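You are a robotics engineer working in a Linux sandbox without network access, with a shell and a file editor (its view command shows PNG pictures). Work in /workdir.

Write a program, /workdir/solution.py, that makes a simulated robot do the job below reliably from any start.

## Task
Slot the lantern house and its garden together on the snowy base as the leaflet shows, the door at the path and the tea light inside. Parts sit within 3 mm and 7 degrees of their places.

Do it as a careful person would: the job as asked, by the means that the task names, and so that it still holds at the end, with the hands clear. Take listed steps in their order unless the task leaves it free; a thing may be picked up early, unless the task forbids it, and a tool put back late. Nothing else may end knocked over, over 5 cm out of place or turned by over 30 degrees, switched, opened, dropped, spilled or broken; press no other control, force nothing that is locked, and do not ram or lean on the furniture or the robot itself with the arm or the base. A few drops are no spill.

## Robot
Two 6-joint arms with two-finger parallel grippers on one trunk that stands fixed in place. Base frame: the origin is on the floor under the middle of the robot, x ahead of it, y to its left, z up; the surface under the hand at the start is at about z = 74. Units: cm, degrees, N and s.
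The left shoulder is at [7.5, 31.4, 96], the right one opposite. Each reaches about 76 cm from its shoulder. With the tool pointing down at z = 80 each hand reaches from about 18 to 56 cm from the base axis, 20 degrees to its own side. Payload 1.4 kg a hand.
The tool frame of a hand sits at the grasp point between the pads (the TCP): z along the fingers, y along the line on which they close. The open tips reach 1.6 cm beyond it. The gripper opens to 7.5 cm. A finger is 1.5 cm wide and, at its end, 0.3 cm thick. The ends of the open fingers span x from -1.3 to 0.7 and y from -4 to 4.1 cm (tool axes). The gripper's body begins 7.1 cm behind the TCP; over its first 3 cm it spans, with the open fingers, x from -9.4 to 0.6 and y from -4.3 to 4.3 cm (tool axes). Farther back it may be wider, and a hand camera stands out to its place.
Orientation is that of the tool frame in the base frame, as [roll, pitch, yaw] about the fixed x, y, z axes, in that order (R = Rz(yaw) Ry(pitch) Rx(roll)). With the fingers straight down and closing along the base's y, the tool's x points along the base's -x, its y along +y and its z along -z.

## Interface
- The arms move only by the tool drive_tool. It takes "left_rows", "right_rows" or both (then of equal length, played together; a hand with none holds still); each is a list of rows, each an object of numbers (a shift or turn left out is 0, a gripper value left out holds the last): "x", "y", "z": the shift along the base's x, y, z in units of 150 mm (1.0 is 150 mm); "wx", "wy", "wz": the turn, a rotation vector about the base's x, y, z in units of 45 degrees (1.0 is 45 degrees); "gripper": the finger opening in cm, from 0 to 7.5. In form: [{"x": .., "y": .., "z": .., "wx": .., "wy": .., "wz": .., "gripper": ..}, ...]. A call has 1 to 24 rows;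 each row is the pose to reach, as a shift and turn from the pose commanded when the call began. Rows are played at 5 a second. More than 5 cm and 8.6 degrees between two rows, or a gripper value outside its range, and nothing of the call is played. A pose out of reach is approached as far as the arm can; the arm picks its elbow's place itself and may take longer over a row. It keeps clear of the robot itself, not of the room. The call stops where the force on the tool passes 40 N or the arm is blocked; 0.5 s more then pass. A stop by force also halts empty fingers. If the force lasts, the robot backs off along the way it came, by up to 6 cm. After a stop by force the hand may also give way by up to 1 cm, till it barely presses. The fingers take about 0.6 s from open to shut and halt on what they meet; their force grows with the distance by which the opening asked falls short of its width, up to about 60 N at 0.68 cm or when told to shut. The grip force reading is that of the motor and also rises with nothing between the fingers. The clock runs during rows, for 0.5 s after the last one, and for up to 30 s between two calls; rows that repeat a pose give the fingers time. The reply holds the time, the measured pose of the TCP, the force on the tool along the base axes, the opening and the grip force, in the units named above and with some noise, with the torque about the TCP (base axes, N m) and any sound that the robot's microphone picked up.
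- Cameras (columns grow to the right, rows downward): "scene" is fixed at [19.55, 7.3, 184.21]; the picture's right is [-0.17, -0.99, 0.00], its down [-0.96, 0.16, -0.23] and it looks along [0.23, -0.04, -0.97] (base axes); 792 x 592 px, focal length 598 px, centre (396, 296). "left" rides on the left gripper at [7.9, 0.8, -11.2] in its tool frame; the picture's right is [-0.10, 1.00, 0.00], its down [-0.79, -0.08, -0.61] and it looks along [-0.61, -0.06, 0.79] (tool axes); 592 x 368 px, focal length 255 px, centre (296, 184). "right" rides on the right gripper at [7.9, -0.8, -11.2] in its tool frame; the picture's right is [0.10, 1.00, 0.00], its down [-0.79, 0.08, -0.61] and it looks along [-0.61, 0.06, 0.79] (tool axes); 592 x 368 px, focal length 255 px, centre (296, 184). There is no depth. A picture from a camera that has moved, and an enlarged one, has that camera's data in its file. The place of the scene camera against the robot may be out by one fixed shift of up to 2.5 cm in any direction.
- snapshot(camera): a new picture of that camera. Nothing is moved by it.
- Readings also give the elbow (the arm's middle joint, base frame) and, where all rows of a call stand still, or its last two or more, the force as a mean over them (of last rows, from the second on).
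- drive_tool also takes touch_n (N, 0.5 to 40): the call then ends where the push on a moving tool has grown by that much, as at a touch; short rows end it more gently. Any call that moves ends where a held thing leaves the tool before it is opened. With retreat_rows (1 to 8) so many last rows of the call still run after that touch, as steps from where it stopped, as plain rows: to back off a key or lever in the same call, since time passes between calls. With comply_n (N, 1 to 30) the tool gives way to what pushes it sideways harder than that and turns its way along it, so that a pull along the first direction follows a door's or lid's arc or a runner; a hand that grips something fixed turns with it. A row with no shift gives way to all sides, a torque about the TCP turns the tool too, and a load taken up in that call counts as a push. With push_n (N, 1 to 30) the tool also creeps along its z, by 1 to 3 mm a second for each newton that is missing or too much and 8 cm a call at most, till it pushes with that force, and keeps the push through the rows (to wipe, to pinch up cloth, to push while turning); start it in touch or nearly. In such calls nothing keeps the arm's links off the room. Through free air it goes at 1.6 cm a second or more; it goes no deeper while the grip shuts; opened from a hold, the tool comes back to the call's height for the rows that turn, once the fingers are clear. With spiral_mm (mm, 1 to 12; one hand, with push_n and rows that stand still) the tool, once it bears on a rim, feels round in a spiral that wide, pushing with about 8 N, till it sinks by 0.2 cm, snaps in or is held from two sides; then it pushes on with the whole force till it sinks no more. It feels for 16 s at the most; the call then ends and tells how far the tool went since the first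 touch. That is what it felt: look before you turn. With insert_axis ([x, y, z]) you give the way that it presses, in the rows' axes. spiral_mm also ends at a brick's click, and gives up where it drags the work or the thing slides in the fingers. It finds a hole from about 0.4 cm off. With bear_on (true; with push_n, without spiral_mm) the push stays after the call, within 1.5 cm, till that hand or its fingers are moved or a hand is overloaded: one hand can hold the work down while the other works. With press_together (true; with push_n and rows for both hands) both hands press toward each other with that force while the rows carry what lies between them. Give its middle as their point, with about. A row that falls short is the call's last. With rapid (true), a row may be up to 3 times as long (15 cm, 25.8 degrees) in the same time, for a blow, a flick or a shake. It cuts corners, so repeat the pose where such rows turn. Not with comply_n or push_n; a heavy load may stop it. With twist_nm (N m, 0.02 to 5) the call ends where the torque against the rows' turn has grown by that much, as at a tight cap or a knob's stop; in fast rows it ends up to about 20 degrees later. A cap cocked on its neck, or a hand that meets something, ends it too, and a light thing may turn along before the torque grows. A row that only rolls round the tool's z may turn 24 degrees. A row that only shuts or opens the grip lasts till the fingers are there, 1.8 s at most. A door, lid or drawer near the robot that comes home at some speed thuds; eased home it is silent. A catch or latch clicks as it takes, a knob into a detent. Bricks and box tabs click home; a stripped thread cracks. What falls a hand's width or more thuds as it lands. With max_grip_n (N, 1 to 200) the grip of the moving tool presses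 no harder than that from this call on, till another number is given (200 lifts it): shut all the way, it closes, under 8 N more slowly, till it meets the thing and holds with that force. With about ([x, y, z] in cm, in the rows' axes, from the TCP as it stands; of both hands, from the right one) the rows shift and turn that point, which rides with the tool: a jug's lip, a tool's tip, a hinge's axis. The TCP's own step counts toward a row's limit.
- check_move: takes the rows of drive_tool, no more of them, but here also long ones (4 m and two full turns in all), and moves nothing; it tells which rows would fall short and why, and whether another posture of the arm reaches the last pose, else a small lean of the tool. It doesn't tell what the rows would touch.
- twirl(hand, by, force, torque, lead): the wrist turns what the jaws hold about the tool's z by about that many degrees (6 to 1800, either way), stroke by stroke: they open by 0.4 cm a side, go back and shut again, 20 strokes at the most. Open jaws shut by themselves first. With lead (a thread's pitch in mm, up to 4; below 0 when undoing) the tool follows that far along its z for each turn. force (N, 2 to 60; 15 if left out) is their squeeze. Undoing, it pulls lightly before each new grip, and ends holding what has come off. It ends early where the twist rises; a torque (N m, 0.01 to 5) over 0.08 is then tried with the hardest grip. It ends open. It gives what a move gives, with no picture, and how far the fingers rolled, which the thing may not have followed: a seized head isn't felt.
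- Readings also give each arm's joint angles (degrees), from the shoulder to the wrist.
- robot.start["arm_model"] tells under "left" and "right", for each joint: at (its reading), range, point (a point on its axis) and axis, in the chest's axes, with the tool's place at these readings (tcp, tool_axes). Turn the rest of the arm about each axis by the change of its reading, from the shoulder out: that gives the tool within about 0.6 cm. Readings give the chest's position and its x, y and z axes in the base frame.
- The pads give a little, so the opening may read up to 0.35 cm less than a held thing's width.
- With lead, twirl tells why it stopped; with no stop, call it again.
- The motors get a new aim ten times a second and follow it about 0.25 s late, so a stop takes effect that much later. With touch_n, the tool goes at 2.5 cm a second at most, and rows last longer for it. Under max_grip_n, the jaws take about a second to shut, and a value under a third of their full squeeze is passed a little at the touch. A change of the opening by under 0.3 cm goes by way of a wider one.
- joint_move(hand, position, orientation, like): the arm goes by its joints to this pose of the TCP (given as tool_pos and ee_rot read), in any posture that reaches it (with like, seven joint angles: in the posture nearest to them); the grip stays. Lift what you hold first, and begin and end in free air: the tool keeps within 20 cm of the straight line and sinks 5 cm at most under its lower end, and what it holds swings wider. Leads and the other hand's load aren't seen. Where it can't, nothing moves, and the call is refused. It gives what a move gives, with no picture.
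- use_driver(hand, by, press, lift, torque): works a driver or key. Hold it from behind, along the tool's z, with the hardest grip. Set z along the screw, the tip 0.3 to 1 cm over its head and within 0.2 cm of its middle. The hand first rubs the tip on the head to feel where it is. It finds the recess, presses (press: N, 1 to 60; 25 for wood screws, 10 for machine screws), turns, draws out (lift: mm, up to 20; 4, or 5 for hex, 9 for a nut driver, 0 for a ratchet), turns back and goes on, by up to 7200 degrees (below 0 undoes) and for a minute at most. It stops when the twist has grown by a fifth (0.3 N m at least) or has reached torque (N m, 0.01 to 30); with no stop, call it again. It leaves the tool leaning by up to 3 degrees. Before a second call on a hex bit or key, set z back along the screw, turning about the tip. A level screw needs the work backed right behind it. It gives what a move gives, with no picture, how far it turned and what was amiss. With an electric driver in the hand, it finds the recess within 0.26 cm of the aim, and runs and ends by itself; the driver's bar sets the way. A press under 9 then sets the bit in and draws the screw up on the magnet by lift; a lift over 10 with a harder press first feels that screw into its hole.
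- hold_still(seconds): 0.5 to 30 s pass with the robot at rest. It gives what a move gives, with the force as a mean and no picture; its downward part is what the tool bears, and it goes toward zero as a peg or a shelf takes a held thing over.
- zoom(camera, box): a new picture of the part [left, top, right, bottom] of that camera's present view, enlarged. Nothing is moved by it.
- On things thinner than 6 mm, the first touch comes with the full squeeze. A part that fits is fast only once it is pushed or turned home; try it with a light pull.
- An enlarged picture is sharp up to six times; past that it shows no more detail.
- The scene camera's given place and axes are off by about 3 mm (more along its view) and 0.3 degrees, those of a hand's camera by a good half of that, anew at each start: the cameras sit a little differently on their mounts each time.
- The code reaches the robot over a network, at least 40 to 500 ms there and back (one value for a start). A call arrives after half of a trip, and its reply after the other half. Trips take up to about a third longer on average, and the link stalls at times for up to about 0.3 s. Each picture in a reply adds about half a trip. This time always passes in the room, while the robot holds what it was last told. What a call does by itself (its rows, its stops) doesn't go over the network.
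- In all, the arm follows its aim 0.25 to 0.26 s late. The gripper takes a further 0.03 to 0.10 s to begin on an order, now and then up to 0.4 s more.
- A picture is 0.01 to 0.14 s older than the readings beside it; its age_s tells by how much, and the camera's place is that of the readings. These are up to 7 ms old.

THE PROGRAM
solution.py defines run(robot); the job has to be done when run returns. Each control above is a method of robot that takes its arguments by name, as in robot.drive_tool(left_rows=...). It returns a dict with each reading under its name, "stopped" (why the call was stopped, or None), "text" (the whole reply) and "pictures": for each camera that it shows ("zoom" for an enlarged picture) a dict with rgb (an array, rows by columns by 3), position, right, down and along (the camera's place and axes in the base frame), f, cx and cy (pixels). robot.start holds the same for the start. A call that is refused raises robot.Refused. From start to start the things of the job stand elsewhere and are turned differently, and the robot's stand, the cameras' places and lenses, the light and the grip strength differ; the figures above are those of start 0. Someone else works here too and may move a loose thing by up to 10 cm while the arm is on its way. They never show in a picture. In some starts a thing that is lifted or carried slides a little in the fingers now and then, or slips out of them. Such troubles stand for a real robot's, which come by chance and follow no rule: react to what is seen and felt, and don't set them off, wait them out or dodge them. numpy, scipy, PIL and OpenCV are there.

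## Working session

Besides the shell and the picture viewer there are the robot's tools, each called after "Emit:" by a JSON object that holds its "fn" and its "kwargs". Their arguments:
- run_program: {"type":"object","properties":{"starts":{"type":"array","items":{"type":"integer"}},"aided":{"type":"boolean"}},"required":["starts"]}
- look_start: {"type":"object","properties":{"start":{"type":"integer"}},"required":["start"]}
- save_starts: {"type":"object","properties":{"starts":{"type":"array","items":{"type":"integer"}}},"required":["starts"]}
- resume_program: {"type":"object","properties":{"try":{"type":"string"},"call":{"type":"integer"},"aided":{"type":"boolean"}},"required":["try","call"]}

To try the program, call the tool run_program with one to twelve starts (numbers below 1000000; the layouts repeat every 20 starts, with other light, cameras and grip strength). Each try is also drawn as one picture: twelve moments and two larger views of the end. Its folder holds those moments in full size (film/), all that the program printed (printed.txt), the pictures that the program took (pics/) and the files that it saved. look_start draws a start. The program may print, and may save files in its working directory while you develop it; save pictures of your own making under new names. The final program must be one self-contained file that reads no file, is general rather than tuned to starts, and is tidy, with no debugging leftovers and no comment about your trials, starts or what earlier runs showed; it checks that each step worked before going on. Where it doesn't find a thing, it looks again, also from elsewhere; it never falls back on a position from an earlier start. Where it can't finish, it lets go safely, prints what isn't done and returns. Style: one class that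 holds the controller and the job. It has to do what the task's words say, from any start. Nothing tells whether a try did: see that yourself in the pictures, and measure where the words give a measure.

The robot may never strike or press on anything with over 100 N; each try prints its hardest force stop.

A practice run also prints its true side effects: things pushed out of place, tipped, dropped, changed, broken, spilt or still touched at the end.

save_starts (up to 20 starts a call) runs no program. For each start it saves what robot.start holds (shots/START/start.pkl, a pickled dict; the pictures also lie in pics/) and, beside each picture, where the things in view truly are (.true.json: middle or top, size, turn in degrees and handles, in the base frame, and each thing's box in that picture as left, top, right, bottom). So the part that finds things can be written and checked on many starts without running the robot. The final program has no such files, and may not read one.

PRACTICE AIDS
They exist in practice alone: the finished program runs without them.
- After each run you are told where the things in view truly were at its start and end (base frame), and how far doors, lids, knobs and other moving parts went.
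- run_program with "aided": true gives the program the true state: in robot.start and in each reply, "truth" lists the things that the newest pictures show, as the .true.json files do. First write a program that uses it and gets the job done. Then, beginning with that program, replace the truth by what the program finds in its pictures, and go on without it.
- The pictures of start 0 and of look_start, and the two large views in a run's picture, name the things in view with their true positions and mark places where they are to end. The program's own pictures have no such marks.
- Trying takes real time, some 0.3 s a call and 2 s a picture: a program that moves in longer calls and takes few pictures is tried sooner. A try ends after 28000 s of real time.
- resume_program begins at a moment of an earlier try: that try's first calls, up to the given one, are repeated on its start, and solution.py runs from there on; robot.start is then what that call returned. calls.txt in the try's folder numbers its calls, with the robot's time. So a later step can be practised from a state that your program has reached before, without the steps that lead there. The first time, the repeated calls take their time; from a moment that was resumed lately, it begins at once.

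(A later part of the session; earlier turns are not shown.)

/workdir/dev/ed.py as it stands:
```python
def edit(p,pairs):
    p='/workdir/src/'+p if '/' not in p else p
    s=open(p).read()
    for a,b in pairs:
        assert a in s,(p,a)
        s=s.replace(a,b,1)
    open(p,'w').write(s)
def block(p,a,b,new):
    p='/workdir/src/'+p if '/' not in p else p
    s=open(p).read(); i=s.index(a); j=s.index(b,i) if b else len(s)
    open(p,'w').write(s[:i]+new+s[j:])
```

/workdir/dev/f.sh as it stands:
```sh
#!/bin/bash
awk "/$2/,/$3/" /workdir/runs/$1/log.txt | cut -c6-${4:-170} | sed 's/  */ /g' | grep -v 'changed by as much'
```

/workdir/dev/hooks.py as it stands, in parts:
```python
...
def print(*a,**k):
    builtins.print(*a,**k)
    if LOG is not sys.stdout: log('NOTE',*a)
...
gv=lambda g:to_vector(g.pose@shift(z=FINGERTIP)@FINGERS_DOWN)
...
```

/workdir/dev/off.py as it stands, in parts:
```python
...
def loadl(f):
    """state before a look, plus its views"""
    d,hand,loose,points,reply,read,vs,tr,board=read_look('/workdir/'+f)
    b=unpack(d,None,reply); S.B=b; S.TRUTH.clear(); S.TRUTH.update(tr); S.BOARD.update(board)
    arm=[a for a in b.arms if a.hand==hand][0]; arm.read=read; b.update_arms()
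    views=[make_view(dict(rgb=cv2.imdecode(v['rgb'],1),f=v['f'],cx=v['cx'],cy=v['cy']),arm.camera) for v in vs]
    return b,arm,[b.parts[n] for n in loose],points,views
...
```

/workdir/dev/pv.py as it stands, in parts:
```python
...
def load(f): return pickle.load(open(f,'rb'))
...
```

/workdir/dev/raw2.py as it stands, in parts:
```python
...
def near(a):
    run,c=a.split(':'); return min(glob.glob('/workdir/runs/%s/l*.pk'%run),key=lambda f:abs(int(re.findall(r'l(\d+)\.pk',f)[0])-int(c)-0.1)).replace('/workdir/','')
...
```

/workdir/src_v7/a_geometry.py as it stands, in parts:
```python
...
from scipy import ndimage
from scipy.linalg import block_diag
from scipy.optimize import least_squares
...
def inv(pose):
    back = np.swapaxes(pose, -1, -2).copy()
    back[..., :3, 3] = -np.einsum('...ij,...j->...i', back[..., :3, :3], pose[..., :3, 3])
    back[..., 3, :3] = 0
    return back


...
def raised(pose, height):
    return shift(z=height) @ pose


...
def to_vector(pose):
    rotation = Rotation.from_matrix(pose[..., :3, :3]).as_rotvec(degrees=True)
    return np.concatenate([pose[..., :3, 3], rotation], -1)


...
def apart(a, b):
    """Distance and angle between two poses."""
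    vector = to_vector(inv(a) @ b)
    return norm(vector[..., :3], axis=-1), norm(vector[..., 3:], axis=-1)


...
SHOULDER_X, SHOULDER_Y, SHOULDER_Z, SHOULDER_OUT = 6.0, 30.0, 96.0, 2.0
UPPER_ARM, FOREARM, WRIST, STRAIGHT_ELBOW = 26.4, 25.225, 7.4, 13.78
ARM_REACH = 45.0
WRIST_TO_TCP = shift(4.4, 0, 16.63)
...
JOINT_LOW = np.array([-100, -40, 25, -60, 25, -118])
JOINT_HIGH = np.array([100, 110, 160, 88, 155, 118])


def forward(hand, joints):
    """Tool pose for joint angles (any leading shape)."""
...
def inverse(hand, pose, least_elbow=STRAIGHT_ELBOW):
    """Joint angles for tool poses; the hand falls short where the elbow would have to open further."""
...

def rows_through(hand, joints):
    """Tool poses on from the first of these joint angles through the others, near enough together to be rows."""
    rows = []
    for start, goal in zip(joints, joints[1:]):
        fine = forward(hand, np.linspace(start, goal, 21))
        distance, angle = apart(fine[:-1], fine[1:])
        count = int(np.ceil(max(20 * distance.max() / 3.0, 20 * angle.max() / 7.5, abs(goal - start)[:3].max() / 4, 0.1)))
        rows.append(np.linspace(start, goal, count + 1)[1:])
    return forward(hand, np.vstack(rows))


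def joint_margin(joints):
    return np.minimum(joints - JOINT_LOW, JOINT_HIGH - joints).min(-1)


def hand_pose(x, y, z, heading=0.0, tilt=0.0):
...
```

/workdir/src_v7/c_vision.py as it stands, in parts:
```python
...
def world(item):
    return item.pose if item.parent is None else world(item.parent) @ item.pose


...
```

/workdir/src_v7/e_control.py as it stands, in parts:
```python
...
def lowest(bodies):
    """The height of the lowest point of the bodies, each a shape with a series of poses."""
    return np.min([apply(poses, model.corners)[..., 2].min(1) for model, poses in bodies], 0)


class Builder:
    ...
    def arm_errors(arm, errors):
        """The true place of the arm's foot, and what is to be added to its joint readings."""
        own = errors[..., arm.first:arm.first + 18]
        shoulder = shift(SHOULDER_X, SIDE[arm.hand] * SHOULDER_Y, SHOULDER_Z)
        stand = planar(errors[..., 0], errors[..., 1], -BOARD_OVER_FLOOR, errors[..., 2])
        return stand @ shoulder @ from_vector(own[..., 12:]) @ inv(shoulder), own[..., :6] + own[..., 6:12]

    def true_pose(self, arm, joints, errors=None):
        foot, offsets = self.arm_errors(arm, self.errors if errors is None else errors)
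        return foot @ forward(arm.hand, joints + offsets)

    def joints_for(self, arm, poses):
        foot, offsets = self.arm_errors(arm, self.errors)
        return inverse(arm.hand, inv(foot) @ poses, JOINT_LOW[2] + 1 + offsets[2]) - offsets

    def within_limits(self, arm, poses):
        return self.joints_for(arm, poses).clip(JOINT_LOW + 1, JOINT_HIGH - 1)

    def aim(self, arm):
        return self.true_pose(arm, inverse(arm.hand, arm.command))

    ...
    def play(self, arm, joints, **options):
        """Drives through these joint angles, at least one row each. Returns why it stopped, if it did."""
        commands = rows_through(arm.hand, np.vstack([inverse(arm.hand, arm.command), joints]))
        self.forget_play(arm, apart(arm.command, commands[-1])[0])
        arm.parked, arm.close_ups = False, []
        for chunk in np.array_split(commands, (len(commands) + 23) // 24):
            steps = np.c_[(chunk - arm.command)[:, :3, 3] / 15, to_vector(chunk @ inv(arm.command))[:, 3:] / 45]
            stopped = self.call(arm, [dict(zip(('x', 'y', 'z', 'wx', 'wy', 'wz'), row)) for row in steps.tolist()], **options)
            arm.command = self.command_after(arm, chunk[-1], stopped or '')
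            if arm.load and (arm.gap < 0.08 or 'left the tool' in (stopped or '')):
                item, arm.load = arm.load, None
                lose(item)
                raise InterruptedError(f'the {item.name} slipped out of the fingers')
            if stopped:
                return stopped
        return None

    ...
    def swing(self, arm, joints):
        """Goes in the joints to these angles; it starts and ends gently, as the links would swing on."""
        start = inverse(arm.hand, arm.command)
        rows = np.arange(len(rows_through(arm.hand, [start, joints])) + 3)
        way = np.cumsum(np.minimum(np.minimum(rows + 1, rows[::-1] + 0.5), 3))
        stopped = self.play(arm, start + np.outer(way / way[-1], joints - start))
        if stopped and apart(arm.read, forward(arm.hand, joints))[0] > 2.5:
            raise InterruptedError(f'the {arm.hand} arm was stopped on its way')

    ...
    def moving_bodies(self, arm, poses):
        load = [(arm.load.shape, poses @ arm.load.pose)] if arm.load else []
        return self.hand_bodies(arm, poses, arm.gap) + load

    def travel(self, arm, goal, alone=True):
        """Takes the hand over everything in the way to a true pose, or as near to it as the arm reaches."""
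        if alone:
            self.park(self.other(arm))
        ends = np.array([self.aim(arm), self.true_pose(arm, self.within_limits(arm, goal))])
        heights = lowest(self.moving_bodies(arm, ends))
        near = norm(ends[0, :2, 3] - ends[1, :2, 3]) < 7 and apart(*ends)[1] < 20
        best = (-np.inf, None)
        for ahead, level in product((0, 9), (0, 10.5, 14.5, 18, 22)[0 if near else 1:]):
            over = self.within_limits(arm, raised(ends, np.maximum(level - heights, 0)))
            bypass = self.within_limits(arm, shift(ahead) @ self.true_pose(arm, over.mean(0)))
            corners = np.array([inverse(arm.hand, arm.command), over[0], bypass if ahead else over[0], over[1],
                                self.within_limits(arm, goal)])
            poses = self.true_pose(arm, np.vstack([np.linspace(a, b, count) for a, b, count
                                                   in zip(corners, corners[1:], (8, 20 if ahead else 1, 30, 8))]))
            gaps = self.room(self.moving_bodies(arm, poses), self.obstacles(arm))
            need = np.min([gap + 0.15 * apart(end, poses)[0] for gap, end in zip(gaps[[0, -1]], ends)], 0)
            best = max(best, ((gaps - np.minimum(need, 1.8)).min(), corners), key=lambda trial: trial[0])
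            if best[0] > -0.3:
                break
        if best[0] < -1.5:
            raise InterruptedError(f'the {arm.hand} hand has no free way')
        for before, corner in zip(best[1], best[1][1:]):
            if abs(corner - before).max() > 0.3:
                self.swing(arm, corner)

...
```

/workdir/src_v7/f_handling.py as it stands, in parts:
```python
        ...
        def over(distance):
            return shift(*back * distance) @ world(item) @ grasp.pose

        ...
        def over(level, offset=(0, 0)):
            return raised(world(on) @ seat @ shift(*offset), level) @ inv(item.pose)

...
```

```bash
cd /workdir; grep -n -B8 -A22 "NOTE" runs/027_start114/log.txt | head -60 | tr -s ' ' | cut -c1-150
```

```text
49- 306 c58 base 0.81/635 [-0.01 0. 0. -0. 0. 0.05] err [ 0.03 -0. 0.05] yaw 115.0/115.0 tilt 0.0/0
50- 309 c60 feel left 0.11 F [-2.5, 1.4, 0.3]
51- 312 c61 ! stopped in row 3 (left hand): the force on the tool changed by as much as was asked; the commanded pose now lies on the row's line, as f
52- 320 c63 look left True [ 0.09 0.08 0.03 -0.07 0.15 0.01] board 0.94/421
53- 320 c63 base 0.79/600 [ 0.01 -0. 0. -0. 0. -0.04] err [0.02 0.01 0.05] yaw 114.9/115.0 tilt 0.0/0
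54- 324 c64 closed gap 4.25
55- 350 c71 look left False [-0. -0.01 -0.04 0.07 -0.04 0.05] board 0.23/563
56- 350 c71 base 0.88/244 [0. 0. 0. 0. 0. 0.] err [-0.04 -0.13 0.05] yaw 135.2/136.0 tilt 0.0/0
57: 350 c71 NOTE the left camera did not find its bearings; looking round
58- 350 c71 SURVEY 2
59- 363 c75 look left False [-0.05 0.02 0.06 -0. -0. -0.09] board 0.19/320
60- 363 c75 base 0.75/91 [0. 0. 0. 0. 0. 0.] err [-0.04 -0.13 0.05] yaw 135.2/136.0 tilt 0.0/0
61- 363 c75 chimney 1.00/6 [0. 0. 0. 0. 0. 0.] err [ 0.14 -0.02 -0.41] yaw -161.4/-162.0 tilt 88.9/88
62- 376 c78 look right True [-9.38 -7.69 -0.38 0.1 -0.24 -1.67] board 0.83/477
63- 376 c78 base 0.11/157 [ 0.06 -0.43 0. 0. 0. 0.54] err [0.22 0.22 0.05] yaw 135.7/136.0 tilt 0.0/0
64- 376 c78 roof 0.22/31 [ 0.47 0.13 0.12 0.89 1.42 -1.62] err [ 7.15 -2.17 0.16] yaw -15.6/18.0 tilt 6.0/6
65- 376 c78 chimney 0.00/33 [-0.01 -0. -0. 0. 0.01 -0.02] err [ 0.15 -0.02 -0.41] yaw -161.4/-162.0 tilt 88.9/88
66- 384 c80 look right True [-0.02 0.03 -0.07 0.1 0.01 -0.01] board 0.83/957
67- 384 c80 base 0.10/439 [-0.02 -0.07 0. -0. 0. 1.05] err [0.28 0.26 0.05] yaw 136.8/136.0 tilt 0.0/0
68- 391 c82 look right True [-0. -0.03 0.01 -0.04 -0. -0.04] board 0.84/874
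69- 391 c82 roof 0.07/143 [ 0.32 0.09 0.1 2.15 1.17 -1.74] err [ 7.52 -2.32 0.23] yaw -17.2/18.0 tilt 8.4/6
70- 398 c84 look right True [-0.01 0.01 0.01 0.03 -0.03 -0.03] board 0.80/782
71- 398 c84 chimney 0.00/200 [-0.04 -0. -0. -0.02 0.02 0.03] err [ 0.19 -0. -0.41] yaw -161.4/-162.0 tilt 88.9/88
72- 405 c86 look right True [ 0.02 0.03 -0.02 0.03 0.01 0.05] board 0.83/956
73- 405 c86 base 0.10/423 [-0.02 0.02 -0. -0. 0. 0.39] err [0.28 0.23 0.05] yaw 137.2/136.0 tilt 0.0/0
74- 407 c86 recognise base 1 [ 4.13 -3.91 1.47] 1.00/84 sure 1.18 err [10.83 -3.11 0.17] yaw 138.1/136.0 tilt 0.0/0 1.7s
75- 412 c87 twin base lead 142 0.96/258 err [10.93 -2.99 0.07] yaw 138.1/136.0 tilt 0.2/0
76- 416 c89 look right True [-0.01 -0.02 0.01 -0.04 0.03 -0.03] board 0.94/746
77- 416 c89 roof 0.07/137 [ 0.04 0.09 0.01 2.02 -0.4 0.55] err [ 7.52 -2.35 0.24] yaw -16.8/18.0 tilt 10.1/6
78- 422 c91 look right True [-0.04 0. -0.02 0.01 0.08 0. ] board 0.93/695
79- 422 c91 roof 0.69/53 [ 0.47 -4.64 0.17 -10.84 14.72 25.4 ] err [-4.84 24.38 7.19] yaw 162.6/18.0 tilt 18.1/6
--
723-2507 c939 look left True [-0.07 -0.05 -0.02 0.05 -0.08 0.24] board 0.88/676
724-2507 c939 base 1.00/77 [ 0.04 0.03 0. 0. 0. -0.04] err [11. -3.2 0.05] yaw 178.9/177.0 tilt 0.0/0
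725-2515 c942 look right True [-0.07 0.02 -0.02 0.02 -0.25 0.06] board 0.89/587
726-2515 c942 base 1.00/71 [ 0. 0.03 -0. -0. 0. -0.07] err [11. -3.23 0.05] yaw 178.9/177.0 tilt 0.0/0
727-2523 c945 look left True [ 0.09 0.06 -0.1 0.01 0.05 -0.19] board 0.95/237
728-2523 c945 base 1.00/53 [-0.02 0.02 0. -0. 0. 0.14] err [11.02 -3.26 0.05] yaw 179.0/177.0 tilt 0.0/0
729-2530 c948 look right True [ 0.01 0.09 0.05 -0.03 0.02 0.05] board 0.94/349
730-2530 c948 base 0.97/60 [-0.01 -0.04 0. -0. 0. -0.09] err [11.03 -3.22 0.05] yaw 178.9/177.0 tilt 0.0/0
731:2533 c949 NOTE The lantern house and its garden are built.
732-2533 c949 FINAL tea light [-0.13 -0. -0.03] yaw 59 tilt 0
733-2533 c949 FINAL door wall [ 0.02 0. -0. ] yaw 1 tilt 0
734-2533 c949 FINAL window wall [ 0.02 0.01 -0. ] yaw -179 tilt 0
735-2533 c949 FINAL first gable [-0.04 0.01 -0. ] yaw -180 tilt 0
736-2533 c949 FINAL second gable [-0.03 0.09 -0. ] yaw -180 tilt 0
737-2533 c949 FINAL roof [-0.03 0. 0.11] yaw 1 tilt 0
738-2533 c949 FINAL chimney [-0.03 0.01 0.01] yaw -179 tilt 0
739-2533 c949 FINAL first tabbed half [ 0.01 -0.03 -0. ] yaw -180 tilt 0
740-2533 c949 FINAL second tabbed half [-0.13 0.03 -0. ] yaw 0 tilt 0
741-2533 c949 FINAL first pointed half [ 0. 0.07 -0. ] yaw -180 tilt 0
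742-2533 c949 FINAL second pointed half [-0.12 -0.07 -0. ] yaw -180 tilt 1
743-2533 c949 FINAL snowman [-0.11 0.04 -0. ] yaw 0 tilt 0
744-2533 c949 FINAL fence [-0. 0.02 0.05] yaw 0 tilt 0
```

```bash
cd /workdir; grep -n "STEP base" runs/02[3-7]*/log.txt | tr -s ' ' | cut -c1-170; sed -n '40,50p' runs/027_start114/log.txt | tr -s ' ' | cut -c1-170; sed -n '63,72p' runs/027_start114/calls.txt;  bash dev/f.sh 026_start74 "c288 " "c309 " 150 | head -30
```

```text
runs/023_start60/log.txt:34: 220 c36 STEP base left [ 6.21 0.87 2.2 0. 0. -101.58] [ -8. -2. 2.2 0. -0. 135. ]
runs/023_start61/log.txt:35: 259 c38 STEP base right [ 2.47 -2.93 2.2 -0. 0. 178. ] [ -8. -2. 2.2 0. -0. 135. ]
runs/023_start62/log.txt:33: 274 c36 STEP base left [ 1.98 -0.75 2.2 -0. -0. 44.97] [ -4. -2. 2.2 -0. 0. 135. ]
runs/023_start64/log.txt:26: 272 c31 STEP base left [-4.33 1.7 2.2 -0. -0. 95.16] [ -8. 0. 2.2 0. 0. 120. ]
runs/023_start65/log.txt:34: 249 c35 STEP base left [ 1.08 -0.95 2.2 -0. -0. -18.58] [ -8. -0. 2.2 0. 0. 120. ]
runs/023_start66/log.txt:47: 324 c46 STEP base left [-1.89 2.39 2.2 0. -0. 4.32] [ -8. -2. 2.2 -0. -0. 105. ]
runs/023_start67/log.txt:25: 196 c28 STEP base left [ 6.18 0.75 2.2 -0. -0. 96.15] [-8. -2. 2.2 0. -0. 90. ]
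runs/023_start68/log.txt:28: 260 c31 STEP base left [ -1.01 -0.05 2.2 0. -0. -90.02] [ -4. 0. 2.2 -0. 0. -105. ]
runs/023_start69/log.txt:65: 389 c79 STEP base left [ 8.6 1.42 2.2 -0. -0. 87.81] [ -8. -2. 2.2 -0. -0. 105. ]
runs/023_start69/log.txt:81: 541 c107 STEP base left [ -8.89 -1.06 2.2 0. -0. 105.68] [ -8. 0. 2.2 -0. 0. 135. ]
runs/025_start73/log.txt:41: 147 c36 STEP base right [ 3.15 -1.67 2.2 -0. -0. 134.86] [ -8. 2. 2.2 0. 0. 135. ]
runs/025_start75/log.txt:29: 114 c30 STEP base left [ -1.01 -0.1 2.2 0. -0. -89.99] [ -6. -2. 2.2 -0. 0. -75. ]
runs/025_start78/log.txt:72: 290 c78 STEP base left [ -0.99 0.01 2.2 0. -0. -90. ] [ -8. -0. 2.2 0. 0. 120. ]
runs/025_start79/log.txt:28: 126 c30 STEP base left [ 3.19 -2.51 2.2 0. -0. -16.38] [ 0. -6. 2.2 -0. 0. 0. ]
runs/026_start74/log.txt:332:1309 c271 STEP base left [ 6.18 -0.13 2.2 -0. -0. 115.04] [ -8. -0. 2.2 0. 0. 135. ]
runs/026_start74/log.txt:389:1535 c332 STEP base right [ 4.23 -3.56 2.2 -0. 0. 137.35] [ 2. -6. 2.2 -0. -0. 105. ]
runs/026_start77/log.txt:37: 150 c40 STEP base left [-1.23 -3.43 2.2 -0. -0. 90.65] [-8. -2. 2.2 -0. 0. 75. ]
runs/026_start80/log.txt:359:1217 c269 STEP base left [ 6.22 0.92 2.2 0. 0. -101.6 ] [ -8. -2. 2.2 -0. -0. 135. ]
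runs/026_start81/log.txt:362:1251 c269 STEP base right [ 2.42 -2.98 2.2 -0. -0. 178.04] [ -8. -0. 2.2 0. 0. 120. ]
runs/026_start84/log.txt:32: 118 c32 STEP base left [-4.35 1.67 2.2 -0. -0. 95.08] [ -8. -0. 2.2 0. 0. 120. ]
runs/026_start89/log.txt:61: 207 c61 STEP base left [ 8.61 1.43 2.2 0. -0. -91.98] [ -6. -0. 2.2 0. 0. -60. ]
runs/026_start89/log.txt:75: 286 c76 STEP base left [ 8.53 1.37 2.2 0. -0. -92.17] [ -6. 0. 2.2 -0. 0. -60. ]
runs/026_start89/log.txt:90: 367 c93 STEP base left [ 8.53 1.36 2.2 0. -0. -92.19] [ -6. 0. 2.2 0. 0. -60. ]
runs/026_start89/log.txt:125: 495 c122 STEP base left [ 8.52 1.43 2.2 0. -0. -92.1 ] [ -6. -0. 2.2 -0. 0. -60. ]
runs/026_start89/log.txt:140: 578 c139 STEP base left [ 8.5 1.41 2.2 0. -0. -92.06] [ -6. -0. 2.2 0. -0. -60. ]
runs/026_start89/log.txt:154: 651 c156 STEP base left [ 8.51 1.35 2.2 0. -0. -92.21] [ -6. 0. 2.2 -0. 0. -60. ]
runs/026_start89/log.txt:168: 726 c173 STEP base left [ 8.51 1.38 2.2 0. -0. -92.22] [ -6. -0. 2.2 0. -0. -60. ]
runs/026_start89/log.txt:204: 827 c202 STEP base left [ 8.48 1.4 2.2 0. -0. -92.09] [ -6. -2. 2.2 -0. 0. -75. ]
runs/026_start89/log.txt:219: 883 c219 STEP base left [ 8.51 1.39 2.2 0. -0. -92.13] [ -6. -2. 2.2 0. -0. -75. ]
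runs/026_start89/log.txt:235: 934 c234 STEP base left [ 8.58 1.43 2.2 -0. -0. 88. ] [ -8. -2. 2.2 -0. 0. 135. ]
runs/026_start89/log.txt:251:1007 c259 STEP base left [ -8.28 -1.86 2.2 0. -0. 133.83] [ -8. -0. 2.2 0. -0. 135. ]
runs/027_start100/log.txt:30: 147 c31 STEP base left [ 6.25 0.93 2.2 -0. -0. -101.6 ] [ -8. -2. 2.2 0. 0. 135. ]
runs/027_start101/log.txt:35: 166 c37 STEP base right [ 2.48 -2.93 2.2 0. 0. 178.09] [ -8. 0. 2.2 0. 0. 120. ]
runs/027_start104/log.txt:29: 158 c30 STEP base left [-4.32 1.74 2.2 0. 0. 95.13] [ -8. 0. 2.2 0. 0. 120. ]
runs/027_start109/log.txt:71: 343 c92 STEP base left [ 8.64 1.44 2.2 0. 0. 87.81] [-8. -2. 2.2 0. 0. 90. ]
runs/027_start109/log.txt:86: 441 c120 STEP base left [-8.19 -1.05 2.2 -0. -0. 90.41] [ -6. 2. 2.2 0. 0. -60. ]
runs/027_start113/log.txt:37: 178 c38 STEP base right [ 3.16 -1.65 2.2 0. 0. 134.82] [ -8. 2. 2.2 0. 0. 135. ]
runs/027_start114/log.txt:45: 277 c49 STEP base left [ 6.16 -0.09 2.2 0. 0. 114.91] [ -8. 0. 2.2 0. 0. 135. ]
runs/027_start114/log.txt:110: 518 c116 STEP base right [ 4.23 -3.88 2.2 0. 0. 137.95] [ -0. -4. 2.2 0. 0. 180. ]
runs/027_start115/log.txt:58: 349 c75 STEP base left [ -1.01 -0.04 2.2 0. 0. -90. ] [ -2. -6. 2.2 0. 0. -30. ]
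runs/027_start117/log.txt:38: 266 c43 STEP base left [-1.23 -3.45 2.2 0. 0. 90.59] [-8. 0. 2.2 0. 0. 90. ]
runs/027_start118/log.txt:73: 381 c90 STEP base left [ -1.01 -0.05 2.2 0. 0. -89.98] [ -8. 0. 2.2 0. 0. 120. ]
runs/027_start118/log.txt:89: 475 c119 STEP base left [ -8.37 0.7 2.2 -0. 0. 120.54] [ -8. 2. 2.2 0. -0. 105. ]
runs/027_start119/log.txt:29: 211 c31 STEP base left [ 3.22 -2.56 2.2 0. 0. -16.63] [ 0. -6. 2.2 0. 0. 0. ]
 202 c48 recognise tea light 2 [27.61 24.02 0.91] 0.46/90 sure 0.44 err [11.11 -0.68 -0.39] yaw 12.3/-100.0 tilt 5.1/20 1.2s
 213 c48 recognise tea light 4 [27.39 24.07 1.11] 0.44/101 sure 0.49 err [10.89 -0.63 -0.19] yaw 17.2/-100.0 tilt 8.8/20 3.7s
 219 c49 recognise tea light 2 [16.26 24.7 1.56] 0.79/192 sure 0.74 err [-0.24 0. 0.26] yaw 2.8/-100.0 tilt 19.1/20 0.6s
 235 c49 recognise tea light 4 [16.46 24.7 1.34] 0.81/214 sure 0.78 err [-0.04 0. 0.04] yaw 3.9/-100.0 tilt 18.9/20 8.2s
 235 c49 released tea light [16.29 23.39 -2.49 2.23 18.76 -6.16] 0.81/214 not seated
 277 c49 STEP base left [ 6.16 -0.09 2.2 0. 0. 114.91] [ -8. 0. 2.2 0. 0. 135. ]
 297 c54 look left True [ 0.3 0.25 0.14 -0.24 0.47 0.27] board 0.96/476
 297 c54 base 0.91/438 [-0.03 -0.07 0. -0. 0. -0. ] err [0.03 0.01 0.05] yaw 114.9/115.0 tilt 0.0/0
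 306 c58 look left True [ 0.04 0.02 0.01 -0.08 0.16 0.02] board 0.95/426
 306 c58 base 0.81/635 [-0.01 0. 0. -0. 0. 0.05] err [ 0.03 -0. 0.05] yaw 115.0/115.0 tilt 0.0/0
 309 c60 feel left 0.11 F [-2.5, 1.4, 0.3]
63 145.4 s zoom
64 148.0 s drive_tool
65 149.3 s drive_tool
66 153.8 s drive_tool
67 155.9 s drive_tool
68 157.2 s drive_tool
69 158.8 s drive_tool
70 161.6 s drive_tool
71 161.9 s snapshot
72 166.6 s drive_tool
c288 look left True [ 0.02 -0.07 -0.01 -0.07 -0.03 0.05] board 0.95/423
c288 base 0.72/618 [-0.01 0. 0. -0. 0. -0.02] err [0.03 0.01 0.05] yaw 114.9/115.0 tilt 0.0/0
c289 feel left 0.03 F [-0.6, -0.5, 0.4]
c292 look left True [ 0.04 0.1 -0.04 -0.09 0.1 0.07] board 0.94/410
c292 base 0.73/602 [ 0.01 0. 0. -0. 0. 0.01] err [0.02 0.01 0.05] yaw 115.0/115.0 tilt 0.0/0
c293 closed gap 4.24
c300 look left False [-0.03 0.01 -0.01 -0.04 -0.01 -0.06] board 0.22/591
c300 base 0.84/259 [0. 0. 0. 0. 0. 0.] err [ 0.09 -0.19 0.05] yaw 135.2/136.0 tilt 0.0/0
c300 NOTE the left camera did not find its bearings; looking round
c300 SURVEY 2
c304 look left False [-0.06 -0.04 0.01 0.1 -0.01 0.09] board 0.25/342
c304 base 0.77/103 [0. 0. 0. 0. 0. 0.] err [ 0.09 -0.19 0.05] yaw 135.2/136.0 tilt 0.0/0
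c304 chimney 0.76/6 [0. 0. 0. 0. 0. 0.] err [-0.01 0.01 -0.23] yaw 18.6/-162.0 tilt 89.6/88
c307 look right True [-9.77 -7.95 -0.43 0.2 -0.14 -1.48] board 0.82/471
c307 base 0.03/163 [-0.03 -0.26 0. 0. 0. 0.32] err [ 0.29 -0.02 0.05] yaw 135.5/136.0 tilt 0.0/0
c307 roof 0.07/37 [0.08 0.04 0.02 0.25 0.43 0.14] err [ 7.13 -2.38 0.06] yaw -14.1/19.0 tilt 4.7/6
c307 chimney 0.00/35 [-0.01 -0. 0. 0. 0.02 0.01] err [-0.01 0. -0.23] yaw 18.7/-162.0 tilt 89.6/88
c309 look right True [-0.01 0.04 -0.04 0.07 -0.01 -0.01] board 0.84/939
```

View /workdir/runs/027_start114/film.png

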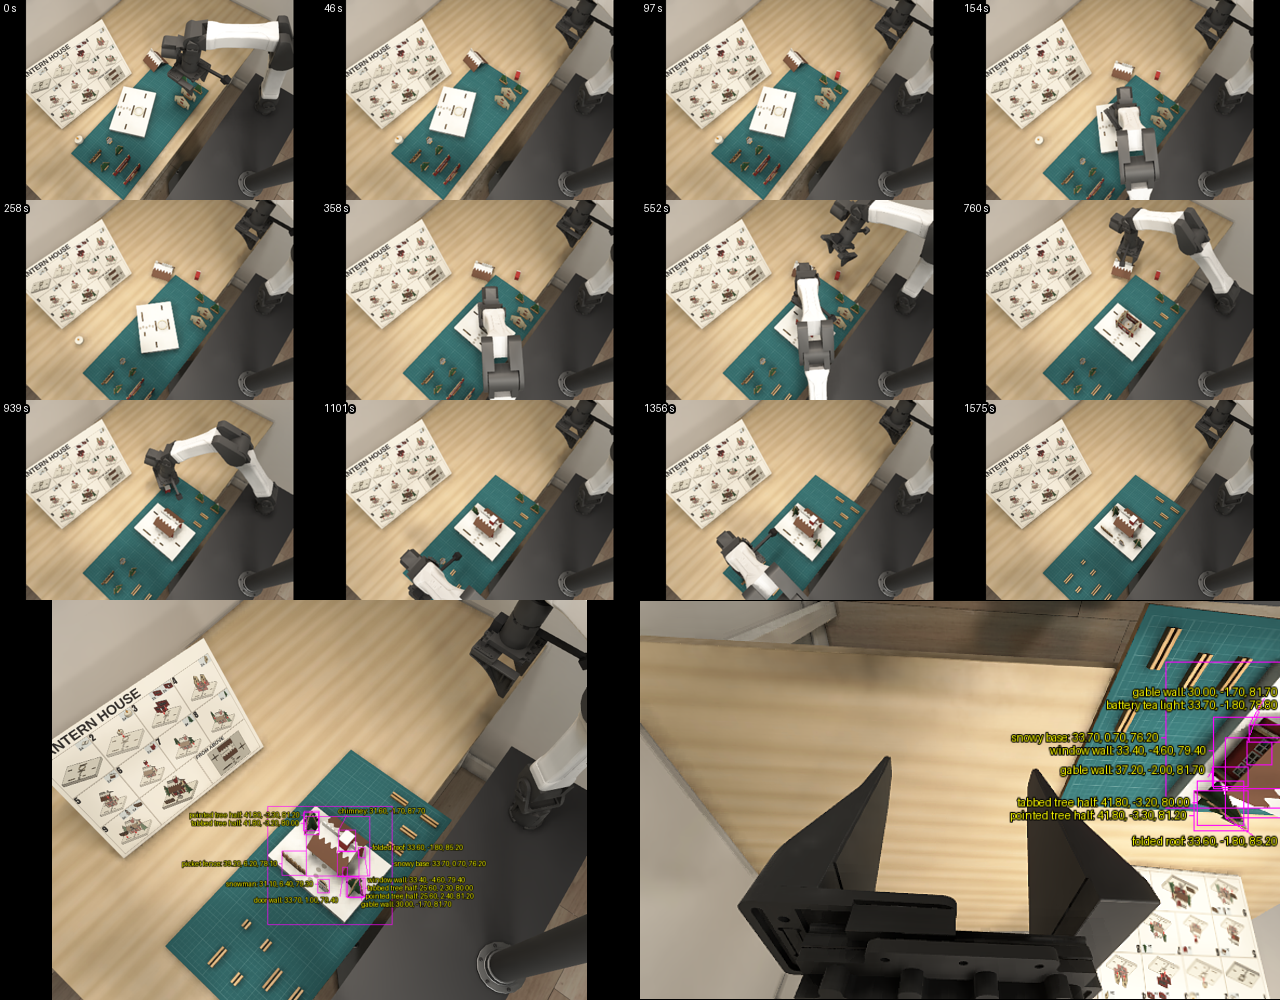

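```bash
cd /workdir; for f in runs/02[357]_*/log.txt; do echo -n "$f "; grep -E " (base|snowman|fence) [01]\.[0-9]+/" $f | tail -1 | sed 's/.*err/err/' | tr -s ' '; done; grep -n "def base_shape" -A32 src/b_models.py
```

```text
runs/023_start60/log.txt err [-0.05 -0.14 0.03] yaw 137.1/137.0 tilt 0.0/0
runs/023_start61/log.txt err [-0.03 -0.07 0.04] yaw 135.3/135.8 tilt 0.0/0
runs/023_start62/log.txt err [ 0.01 -0.05 0.05] yaw 134.5/134.2 tilt 0.0/0
runs/023_start63/log.txt err [-0. -0.14 0.05] yaw -5.1/-4.9 tilt 0.0/0
runs/023_start64/log.txt err [ 0.06 -0.03 0.06] yaw 119.5/119.2 tilt 0.0/0
runs/023_start65/log.txt err [-0.03 -0.07 0.05] yaw 120.2/120.0 tilt 0.0/0
runs/023_start66/log.txt err [-0.06 -0.03 0.06] yaw 104.7/105.1 tilt 0.0/0
runs/023_start67/log.txt err [ 0.11 -0.09 0.05] yaw 89.6/90.0 tilt 0.0/0
runs/023_start68/log.txt err [ 0.01 -0.14 0.06] yaw -104.2/-104.0 tilt 0.0/0
runs/023_start69/log.txt err [-0.05 -0.14 0.05] yaw 134.9/135.5 tilt 0.0/0
runs/023_start70/log.txt err [ 0.03 -0.09 0.04] yaw 18.0/18.1 tilt 0.0/0
runs/023_start71/log.txt err [-0.05 -0.06 0.13] yaw -171.8/-172.0 tilt 0.0/1
runs/025_start72/log.txt err [-0.02 -0.06 0.05] yaw 176.7/176.9 tilt 0.0/0
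runs/025_start73/log.txt err [-0.18 -0.16 -0.08] yaw -43.2/-42.0 tilt 94.4/90
runs/025_start75/log.txt err [ 0.03 -0.09 0.05] yaw -75.0/-75.0 tilt 0.0/0
runs/025_start76/log.txt err [-0.03 -0.12 0.05] yaw -175.3/-175.0 tilt 0.0/0
runs/025_start78/log.txt err [-0.07 -0.06 0.05] yaw 120.7/121.0 tilt 0.0/0
runs/025_start79/log.txt err [ 0.01 -0.08 0.05] yaw -0.6/-1.0 tilt 0.0/0
runs/027_start100/log.txt err [0.04 0.03 0.05] yaw 136.3/136.0 tilt 0.0/0
runs/027_start101/log.txt err [ 0.05 -0.09 0.05] yaw 120.2/120.8 tilt 0.0/0
runs/027_start104/log.txt err [ 0.05 -0.07 0.05] yaw 119.8/120.2 tilt 0.0/0
runs/027_start109/log.txt err [0.07 0.02 0.05] yaw -60.1/-60.5 tilt 0.0/0
runs/027_start112/log.txt err [-0.05 -0.1 0.05] yaw 176.6/176.9 tilt 0.0/0
runs/027_start113/log.txt err [ 0.05 -0.04 0.05] yaw 134.0/134.0 tilt 0.0/0
runs/027_start114/log.txt err [11.03 -3.22 0.05] yaw 178.9/177.0 tilt 0.0/0
runs/027_start115/log.txt err [-0.02 -0.05 0.05] yaw -29.7/-30.0 tilt 0.0/0
runs/027_start116/log.txt err [-0. -0.06 0.05] yaw -175.5/-175.0 tilt 0.0/0
runs/027_start117/log.txt err [-0.07 -0.07 0.05] yaw 90.8/90.6 tilt 0.0/0
runs/027_start118/log.txt err [ 0.05 -0.1 0.05] yaw 105.0/105.0 tilt 0.0/0
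runs/027_start119/log.txt err [-0.01 -0.01 0.05] yaw 0.1/0.0 tilt 0.0/0
189:def base_shape():
190-    """Its origin lies in the middle of its top; the path leads toward -y."""
191-    outer, inner = ellipse(0, RING_Y, 2.15, 2.15, 20), ellipse(0, RING_Y, 1.88, 1.88, 20)
192-    stones = [(0, -1.7), (-0.4, -3.1), (0.1, -4.5), (-0.3, -5.9), (0.1, -7.2)]
193-    return shape([prism(rectangle(-11, 11, -8, 8), 2, -BASE_HEIGHT, 0, WHITE)]
194-                 + [paint(rectangle(x - size / 2, x + size / 2, y - 0.32, y + 0.32), SLOT) for x, y, size in SLOTS.values()]
195-                 + [paint(ellipse(x, y, 0.64, 0.47, 10), STONE) for x, y in stones]
196-                 + [prism([outer[i - 1], outer[i], inner[i], inner[i - 1]], 2, 0, 0.5, CREAM) for i in range(20)], 1.0)
197-
198-
199-# Where each flat part stands on the board (x, y, yaw), and the length of its rack.
200-RACKS = {'door wall': (-12, 21.5, -90, 4.8), 'window wall': (-6.5, 21.5, -90, 4.8),
201-         'first gable': (-9, -16.5, 0, 4.0), 'second gable': (-9, -21.7, 0, 4.0),
202-         'first tabbed half': (-1, 17.5, -90, 2.4), 'second tabbed half': (-1, 26, -90, 2.4),
203-         'first pointed half': (-2.5, -27.2, 0, 4.4), 'second pointed half': (-11, -27.2, 0, 4.4),
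204-         'snowman': (5, 17, -90, 1.8), 'fence': (5, 25.5, -90, 4.4)}
205-RACK_POINTS = np.vstack([apply(planar(x, y, 0, yaw), [(u, v, 0) for u, v in rectangle(-size / 2, size / 2, -0.7, 0.7)])
206-                         for x, y, yaw, size in RACKS.values()])
207-
208-
209-def board_shape():
210-    x, y = BOARD_HALF
211-    solids = [prism(rectangle(-x, x, -y, y), 2, low, high, colour)
212-              for low, high, colour in ((-0.1, 0, TEAL), (TABLE_Z, -0.1, TAN))]
213-    solids += [paint(rectangle(x - 0.05, x + 0.05, -30, 30), GRID) for x in range(-10, 11, 5)]
214-    solids += [paint(rectangle(-14, 14, y - 0.05, y + 0.05), GRID) for y in range(-25, 26, 5)]
215-    for x, y, yaw, length in RACKS.values():
216-        for s in (1, -1):
217-            outline = [(u, s * v, 0) for u, v in rectangle(-length / 2, length / 2, 0.2, 0.68)]
218-            solids.append(prism(apply(planar(x, y, 0, yaw), outline)[:, :2], 2, 0, 0.8, WOOD))
219-    return shape(solids, 5.0)
220-
221-
```

```bash
cd /workdir; cat > /tmp/e.py <<'E'
import sys; sys.path.insert(0,'/workdir')
from dev.ed import *
block('a_geometry.py','def rows_through','def joint_margin','''def rows_through(hand, joints):
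    """Joint angles from the first of these through the others, near enough together to be rows.
    A nearly straight elbow bends slowly, or else the hand would stray far from where it is read."""
    rows = [joints[0]]
    for start, goal in zip(joints, joints[1:]):
        fine = np.linspace(start, goal, 41)
        poses, stretch = forward(hand, fine), 1 / np.sin(np.radians(np.maximum(fine[:, 2] - STRAIGHT_ELBOW, 10)))
        changes = np.column_stack([*apart(poses[:-1], poses[1:]), abs(np.diff(np.c_[fine[:, :3], stretch], axis=0))])
        counts = np.r_[0, np.cumsum((changes / ROW_LIMITS).max(1) + 1e-9)]
        shares = np.linspace(0, 1, int(np.ceil(counts[-1])) + 1)[1:]
        rows.append(interp1d(counts / counts[-1], fine, axis=0)(shares))
    return np.vstack(rows)


''')
edit('a_geometry.py',[("from scipy.linalg","from scipy.interpolate import interp1d\nfrom scipy.linalg"),
("JOINT_HIGH = np.array([100, 110, 160, 88, 155, 118])\n","JOINT_HIGH = np.array([100, 110, 160, 88, 155, 118])\nROW_LIMITS = np.array([3.0, 7.5, 4, 4, 4, 0.12])  # for the tool's shift and turn, the big joints and the stretch\n")])
edit('e_control.py',[("commands = rows_through(arm.hand, np.vstack([inverse(arm.hand, arm.command), joints]))","commands = forward(arm.hand, rows_through(arm.hand, np.vstack([inverse(arm.hand, arm.command), joints]))[1:])"),
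("""        start = inverse(arm.hand, arm.command)
        rows = np.arange(len(rows_through(arm.hand, [start, joints])) + 3)
""","""        even = rows_through(arm.hand, [inverse(arm.hand, arm.command), joints])
        rows = np.arange(len(even) + 2)
"""),
("self.play(arm, start + np.outer(way / way[-1], joints - start))","self.play(arm, interp1d(np.linspace(0, 1, len(even)), even, axis=0)(way / way[-1]))"),
("""    def joints_for(self, arm, poses):
        foot, offsets = self.arm_errors(arm, self.errors)
        return inverse(arm.hand, inv(foot) @ poses, JOINT_LOW[2] + 1 + offsets[2]) - offsets

    def within_limits(self, arm, poses):
        return self.joints_for(arm, poses).clip""","""    def joints_for(self, arm, poses, least_elbow=JOINT_LOW[2] + 1):
        foot, offsets = self.arm_errors(arm, self.errors)
        return inverse(arm.hand, inv(foot) @ poses, least_elbow + offsets[2]) - offsets

    def within_limits(self, arm, poses, *least_elbow):
        return self.joints_for(arm, poses, *least_elbow).clip"""),
("raised(ends, np.maximum(level - heights, 0)))","raised(ends, np.maximum(level - heights, 0)), *[EASY_ELBOW] * bool(level))"),
("self.true_pose(arm, over.mean(0)))","self.true_pose(arm, over.mean(0)), EASY_ELBOW)"),
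])
E
python3 /tmp/e.py; cat dev/ed.py; grep -n "elbow" runs/027_start100/log.txt | head -3; python3 - <<'E'
import pickle
d=pickle.load(open('/workdir/shots/0/start.pkl','rb'))
for j in d['arm_model']['left']['joints'] if 'joints' in d['arm_model']['left'] else d['arm_model']['left'].items(): print(j)
E
```

```text
def edit(p,pairs):
    p='/workdir/src/'+p if '/' not in p else p
    s=open(p).read()
    for a,b in pairs:
        assert a in s,(p,a)
        s=s.replace(a,b,1)
    open(p,'w').write(s)
def block(p,a,b,new):
    p='/workdir/src/'+p if '/' not in p else p
    s=open(p).read(); i=s.index(a); j=s.index(b,i) if b else len(s)
    open(p,'w').write(s[:i]+new+s[j:])
('at', [-43.48, 3.76, 0.0, 89.74, 86.06, 90.39, -43.34])
('range', [[-148.0, 173.0], [-88.0, 118.0], [0.0, 0.0], [2.0, 175.0], [-88.0, 88.0], [2.0, 178.0], [-118.0, 118.0]])
('point', [[6.0, 30.0, -4.09], [7.45, 31.37, 0.0], [7.45, 31.37, 0.0], [8.71, 32.56, 26.34], [26.72, 49.64, 30.84], [29.62, 52.4, 23.47], [26.76, 49.72, 19.91]])
('axis', [[0.0, 0.0, -1.0], [-0.6882, 0.7256, 0.0], [0.0, 0.0, 0.0], [-0.6882, 0.7256, 0.0], [-0.6882, 0.7256, 0.0], [0.7255, 0.6881, 0.0078], [-0.0009, -0.0103, 0.9999]])
('slides', [False, False, False, False, False, False, False])
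('tcp', [22.37, 49.85, 6.81])
('tool_axes', [[-1.0, -0.0025, -0.001], [-0.0025, 0.9999, 0.0103], [0.0009, 0.0103, -0.9999]])
```

```bash
cd /workdir; cat > /tmp/e.py <<'E'
import sys; sys.path.insert(0,'/workdir')
from dev.ed import *
edit('e_control.py',[("""        ends = np.array([self.aim(arm), self.true_pose(arm, self.within_limits(arm, goal))])
        heights = lowest(self.moving_bodies(arm, ends))
""","""        joints = np.array([inverse(arm.hand, arm.command), self.within_limits(arm, goal)])
        ends = self.true_pose(arm, joints)
        heights, elbows = lowest(self.moving_bodies(arm, ends)), np.minimum(joints[:, 2], EASY_ELBOW)
"""),
("*[EASY_ELBOW] * bool(level))","elbows)"),
("""            corners = np.array([inverse(arm.hand, arm.command), over[0], bypass if ahead else over[0], over[1],
                                self.within_limits(arm, goal)])
""","""            corners = np.array([joints[0], over[0], bypass if ahead else over[0], over[1], joints[1]])
"""),
("least_elbow=JOINT_LOW[2] + 1):","least_elbow=LEAST_ELBOW):"),
("""    def within_limits(self, arm, poses, *least_elbow):
        return self.joints_for(arm, poses, *least_elbow)""","""    def within_limits(self, arm, poses, least_elbow=LEAST_ELBOW):
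        return self.joints_for(arm, poses, least_elbow)""")])
edit('a_geometry.py',[("UPPER_ARM, FOREARM, WRIST, STRAIGHT_ELBOW = 26.4, 25.225, 7.4, 13.78\n","UPPER_ARM, FOREARM, WRIST = 26.4, 25.225, 7.4\nSTRAIGHT_ELBOW, LEAST_ELBOW, EASY_ELBOW = 13.78, 26, 42\n")])
E
python3 /tmp/e.py; bash dev/make.sh; grep -n "def chimney_shape" -A16 src/b_models.py; grep -E "chimney|NOTE" runs/027_start100/log.txt | tr -s ' ' | cut -c1-170 | sed -n '1,6p;$p'; grep -n "NOTE no hand" runs/027_start100/log.txt | head -2; grep "STEP chimney" runs/0{23_start60,26_start80}/log.txt; cat dev/why.py
```

```text
179:def chimney_shape():
180-    legs = [prism([(s * 1.05, 0), (s * 1.2, 0), (s * 1.2, 3.7), (0, 3.7), (0, 1.05)], 0, -1, 1, RED) for s in (1, -1)]
181-    return shape(legs + [prism(rectangle(-1.1, 1.1, -1.3, 1.3), 2, 3.7, 4, WHITE)])
182-
183-
184-RING_Y = 2.5
185-SLOTS = {'door wall': (0, -0.3, 4.88), 'window wall': (0, 5.3, 4.88), 'left': (-8.3, 3.5, 2.48),
186-         'right': (8.3, -1.2, 2.48), 'snowman': (3, -5.6, 1.88), 'fence': (-5.2, -5.8, 4.48)}
187-
188-
189-def base_shape():
190-    """Its origin lies in the middle of its top; the path leads toward -y."""
191-    outer, inner = ellipse(0, RING_Y, 2.15, 2.15, 20), ellipse(0, RING_Y, 1.88, 1.88, 20)
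192-    stones = [(0, -1.7), (-0.4, -3.1), (0.1, -4.5), (-0.3, -5.9), (0.1, -7.2)]
193-    return shape([prism(rectangle(-11, 11, -8, 8), 2, -BASE_HEIGHT, 0, WHITE)]
194-                 + [paint(rectangle(x - size / 2, x + size / 2, y - 0.32, y + 0.32), SLOT) for x, y, size in SLOTS.values()]
195-                 + [paint(ellipse(x, y, 0.64, 0.47, 10), STONE) for x, y in stones]
 46 c17 recognise chimney 2 [-11.2 23.09 1.8 ] 0.89/25 sure 0.00 err [-29.3 48.59 1.4 ] yaw 179.6/-64.0 tilt 2.6/88 3.9s
 53 c18 recognise chimney 2 [-10.72 19.05 1.22] 0.57/6 sure 0.00 err [-28.82 44.55 0.82] yaw 3.8/-64.0 tilt 92.0/88 3.9s
 64 c19 recognise chimney 2 [-5.8 22.77 2.22] 0.79/59 sure 0.69 err [-23.9 48.27 1.82] yaw 1.5/-64.0 tilt 9.8/88 8.0s
 90 c24 recognise chimney 2 [ 18.32 -25.39 0.17] 0.83/111 sure 0.98 err [ 0.22 0.11 -0.23] yaw 115.5/-64.0 tilt 87.5/88 6.1s
 90 c24 released chimney [ 2.39 -28.84 -6.61 92.4 13.48 14.31] 0.83/111 not seated
 93 c25 twin chimney lead 58 0.80/95 err [ 0.27 0.12 -0.29] yaw 115.5/-64.0 tilt 87.3/88
1810 c605 FINAL chimney [-37.88 -3.64 -12.39] yaw 160 tilt 88
412:1546 c522 NOTE no hand can bring the chimney to its place; looking round
423:1580 c532 NOTE no hand can bring the chimney to its place; looking round
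import sys; sys.path.insert(0,'/workdir')
from dev.raw2 import *
from collections import Counter
def why(b,it,g=None):
    g=it.all_grasps if g is None else g; P=world(it)@g.pose; r=b.reach_costs(P,3).min(0); ok=np.flatnonzero(r<NO_WAY); print(it.name,to_vector(world(it)),'grasps',len(g),'reachable',len(ok))
    others=b.surroundings(it); rows=[]
    bodies=b.hand_bodies(b.arms[0],P[ok],g.opening[ok]); G=np.array([[clearance(m,p,o.shape,world(o)) for o in others]+[lowest([(m,p)])-TABLE_Z] for m,p in bodies])
    names=[o.name for o in others]+['table']; worst=G.min((0,1))
    for i in np.argsort(-worst)[:6]:
        bi,oi=np.unravel_index(G[...,i].argmin(),G.shape[:2]); print('  ',gv(g[ok[i]]),'w %.1f'%g.width[ok[i]],'reach %.1f gap %.2f'%(r[ok[i]],worst[i]),'HFF'[bi],names[oi])
if __name__=='__main__':
  for a in sys.argv[1:]:
    f,n=a.split('='); b,arm,loose,points,views=loadl(near(f)); it=b.parts[n.replace('_',' ')]; why(b,it)
```

```bash
cd /workdir; export OMP_NUM_THREADS=1; grep -h "STEP chim\|NOTE" runs/*start{0,20,60}/log.txt 2>/dev/null| tr -s ' ' | cut -c1-150 | tail -8;  cat > /tmp/q.py <<'E'
import sys; sys.path.insert(0,'/workdir')
from dev.why import *
b,arm,loose,points,views=loadl(near('027_start100:521')); it=b.parts['chimney']; why(b,it)
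print(to_vector(inv(b.trunk.pose)@world(it)), (inv(b.trunk.pose)@world(it))[:3])
g=it.all_grasps; P=world(it)@g.pose
q=b.joints_for(b.arms[1],np.stack([P,raised(P,3)]),14); m=joint_margin(q).min(0)
for i in np.argsort(-m)[:8]: print(gv(g[i]),g.width[i],q[0,i],q[1,i])
E
python3 /tmp/q.py
```

```text
1954 c505 NOTE the tea light did not go in; looking round
2357 c645 NOTE the tea light did not go in; looking round
2393 c652 NOTE no hand can bring the tea light to its place; looking round
2434 c658 NOTE no hand can bring the tea light to its place; looking round
2475 c664 NOTE no hand can bring the tea light to its place; looking round
2517 c670 NOTE no hand can bring the tea light to its place; looking round
2517 c670 NOTE Stopping: there was no headway
2554 c679 NOTE Not in place: tea light, door wall, window wall, first gable, second gable, roof, chimney, first tabbed half, second tabbed half, first
chimney [ 16.39 -26.37   0.1   54.19  86.16  87.34] grasps 416 reachable 4
   [   0.      0.      2.3  -104.09 -104.09  -37.89] w 2.2 reach 1.7 gap -0.48 H table
   [   0.      0.      2.3  -104.09 -104.09  -37.89] w 2.2 reach 1.7 gap -0.48 H table
   [   0.      0.      3.35 -104.09 -104.09  -37.89] w 2.2 reach 1.7 gap -0.49 H board
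   [   0.      0.      3.35 -104.09 -104.09  -37.89] w 2.2 reach 1.7 gap -0.49 H board
[ 65.63 -12.93  75.    53.36  87.06  88.28] [[ -0.44  -0.03   0.9   65.63]
 [  0.9    0.     0.44 -12.93]
 [ -0.01   1.     0.02  75.  ]]
[   0.      0.      2.3  -104.09 -104.09  -37.89] 2.2 [13.84 64.18 70.95 -5.93 82.49 -6.3 ] [13.81 60.36 70.97 -2.13 82.46 -6.32]
[   0.      0.      2.3  -104.09 -104.09  -37.89] 2.2 [13.84 64.18 70.95 -5.93 82.49 -6.3 ] [13.81 60.36 70.97 -2.13 82.46 -6.32]
[   0.      0.      3.35 -104.09 -104.09  -37.89] 2.2 [14.06 66.48 66.07 -3.37 82.66 -6.16] [14.03 62.74 66.08  0.35 82.63 -6.18]
[   0.      0.      3.35 -104.09 -104.09  -37.89] 2.2 [14.06 66.48 66.07 -3.37 82.66 -6.16] [14.03 62.74 66.08  0.35 82.63 -6.18]
[  0.     0.     3.35 169.14  -0.    61.56] 2.6 [ 30.26  98.77  49.32 -59.56 136.19 -89.05] [ 30.21  91.62  57.36 -60.45 136.14 -89.05]
[  0.     0.     3.35 169.14  -0.    61.56] 2.6 [ 30.26  98.77  49.32 -59.56 136.19 -89.05] [ 30.21  91.62  57.36 -60.45 136.14 -89.05]
[  0.     0.     2.3  169.14  -0.    61.56] 2.6 [ 30.36  96.38  55.4  -63.25 136.29 -89.05] [ 30.31  89.58  62.65 -63.69 136.24 -89.05]
[  0.     0.     2.3  169.14  -0.    61.56] 2.6 [ 30.36  96.38  55.4  -63.25 136.29 -89.05] [ 30.31  89.58  62.65 -63.69 136.24 -89.05]
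```

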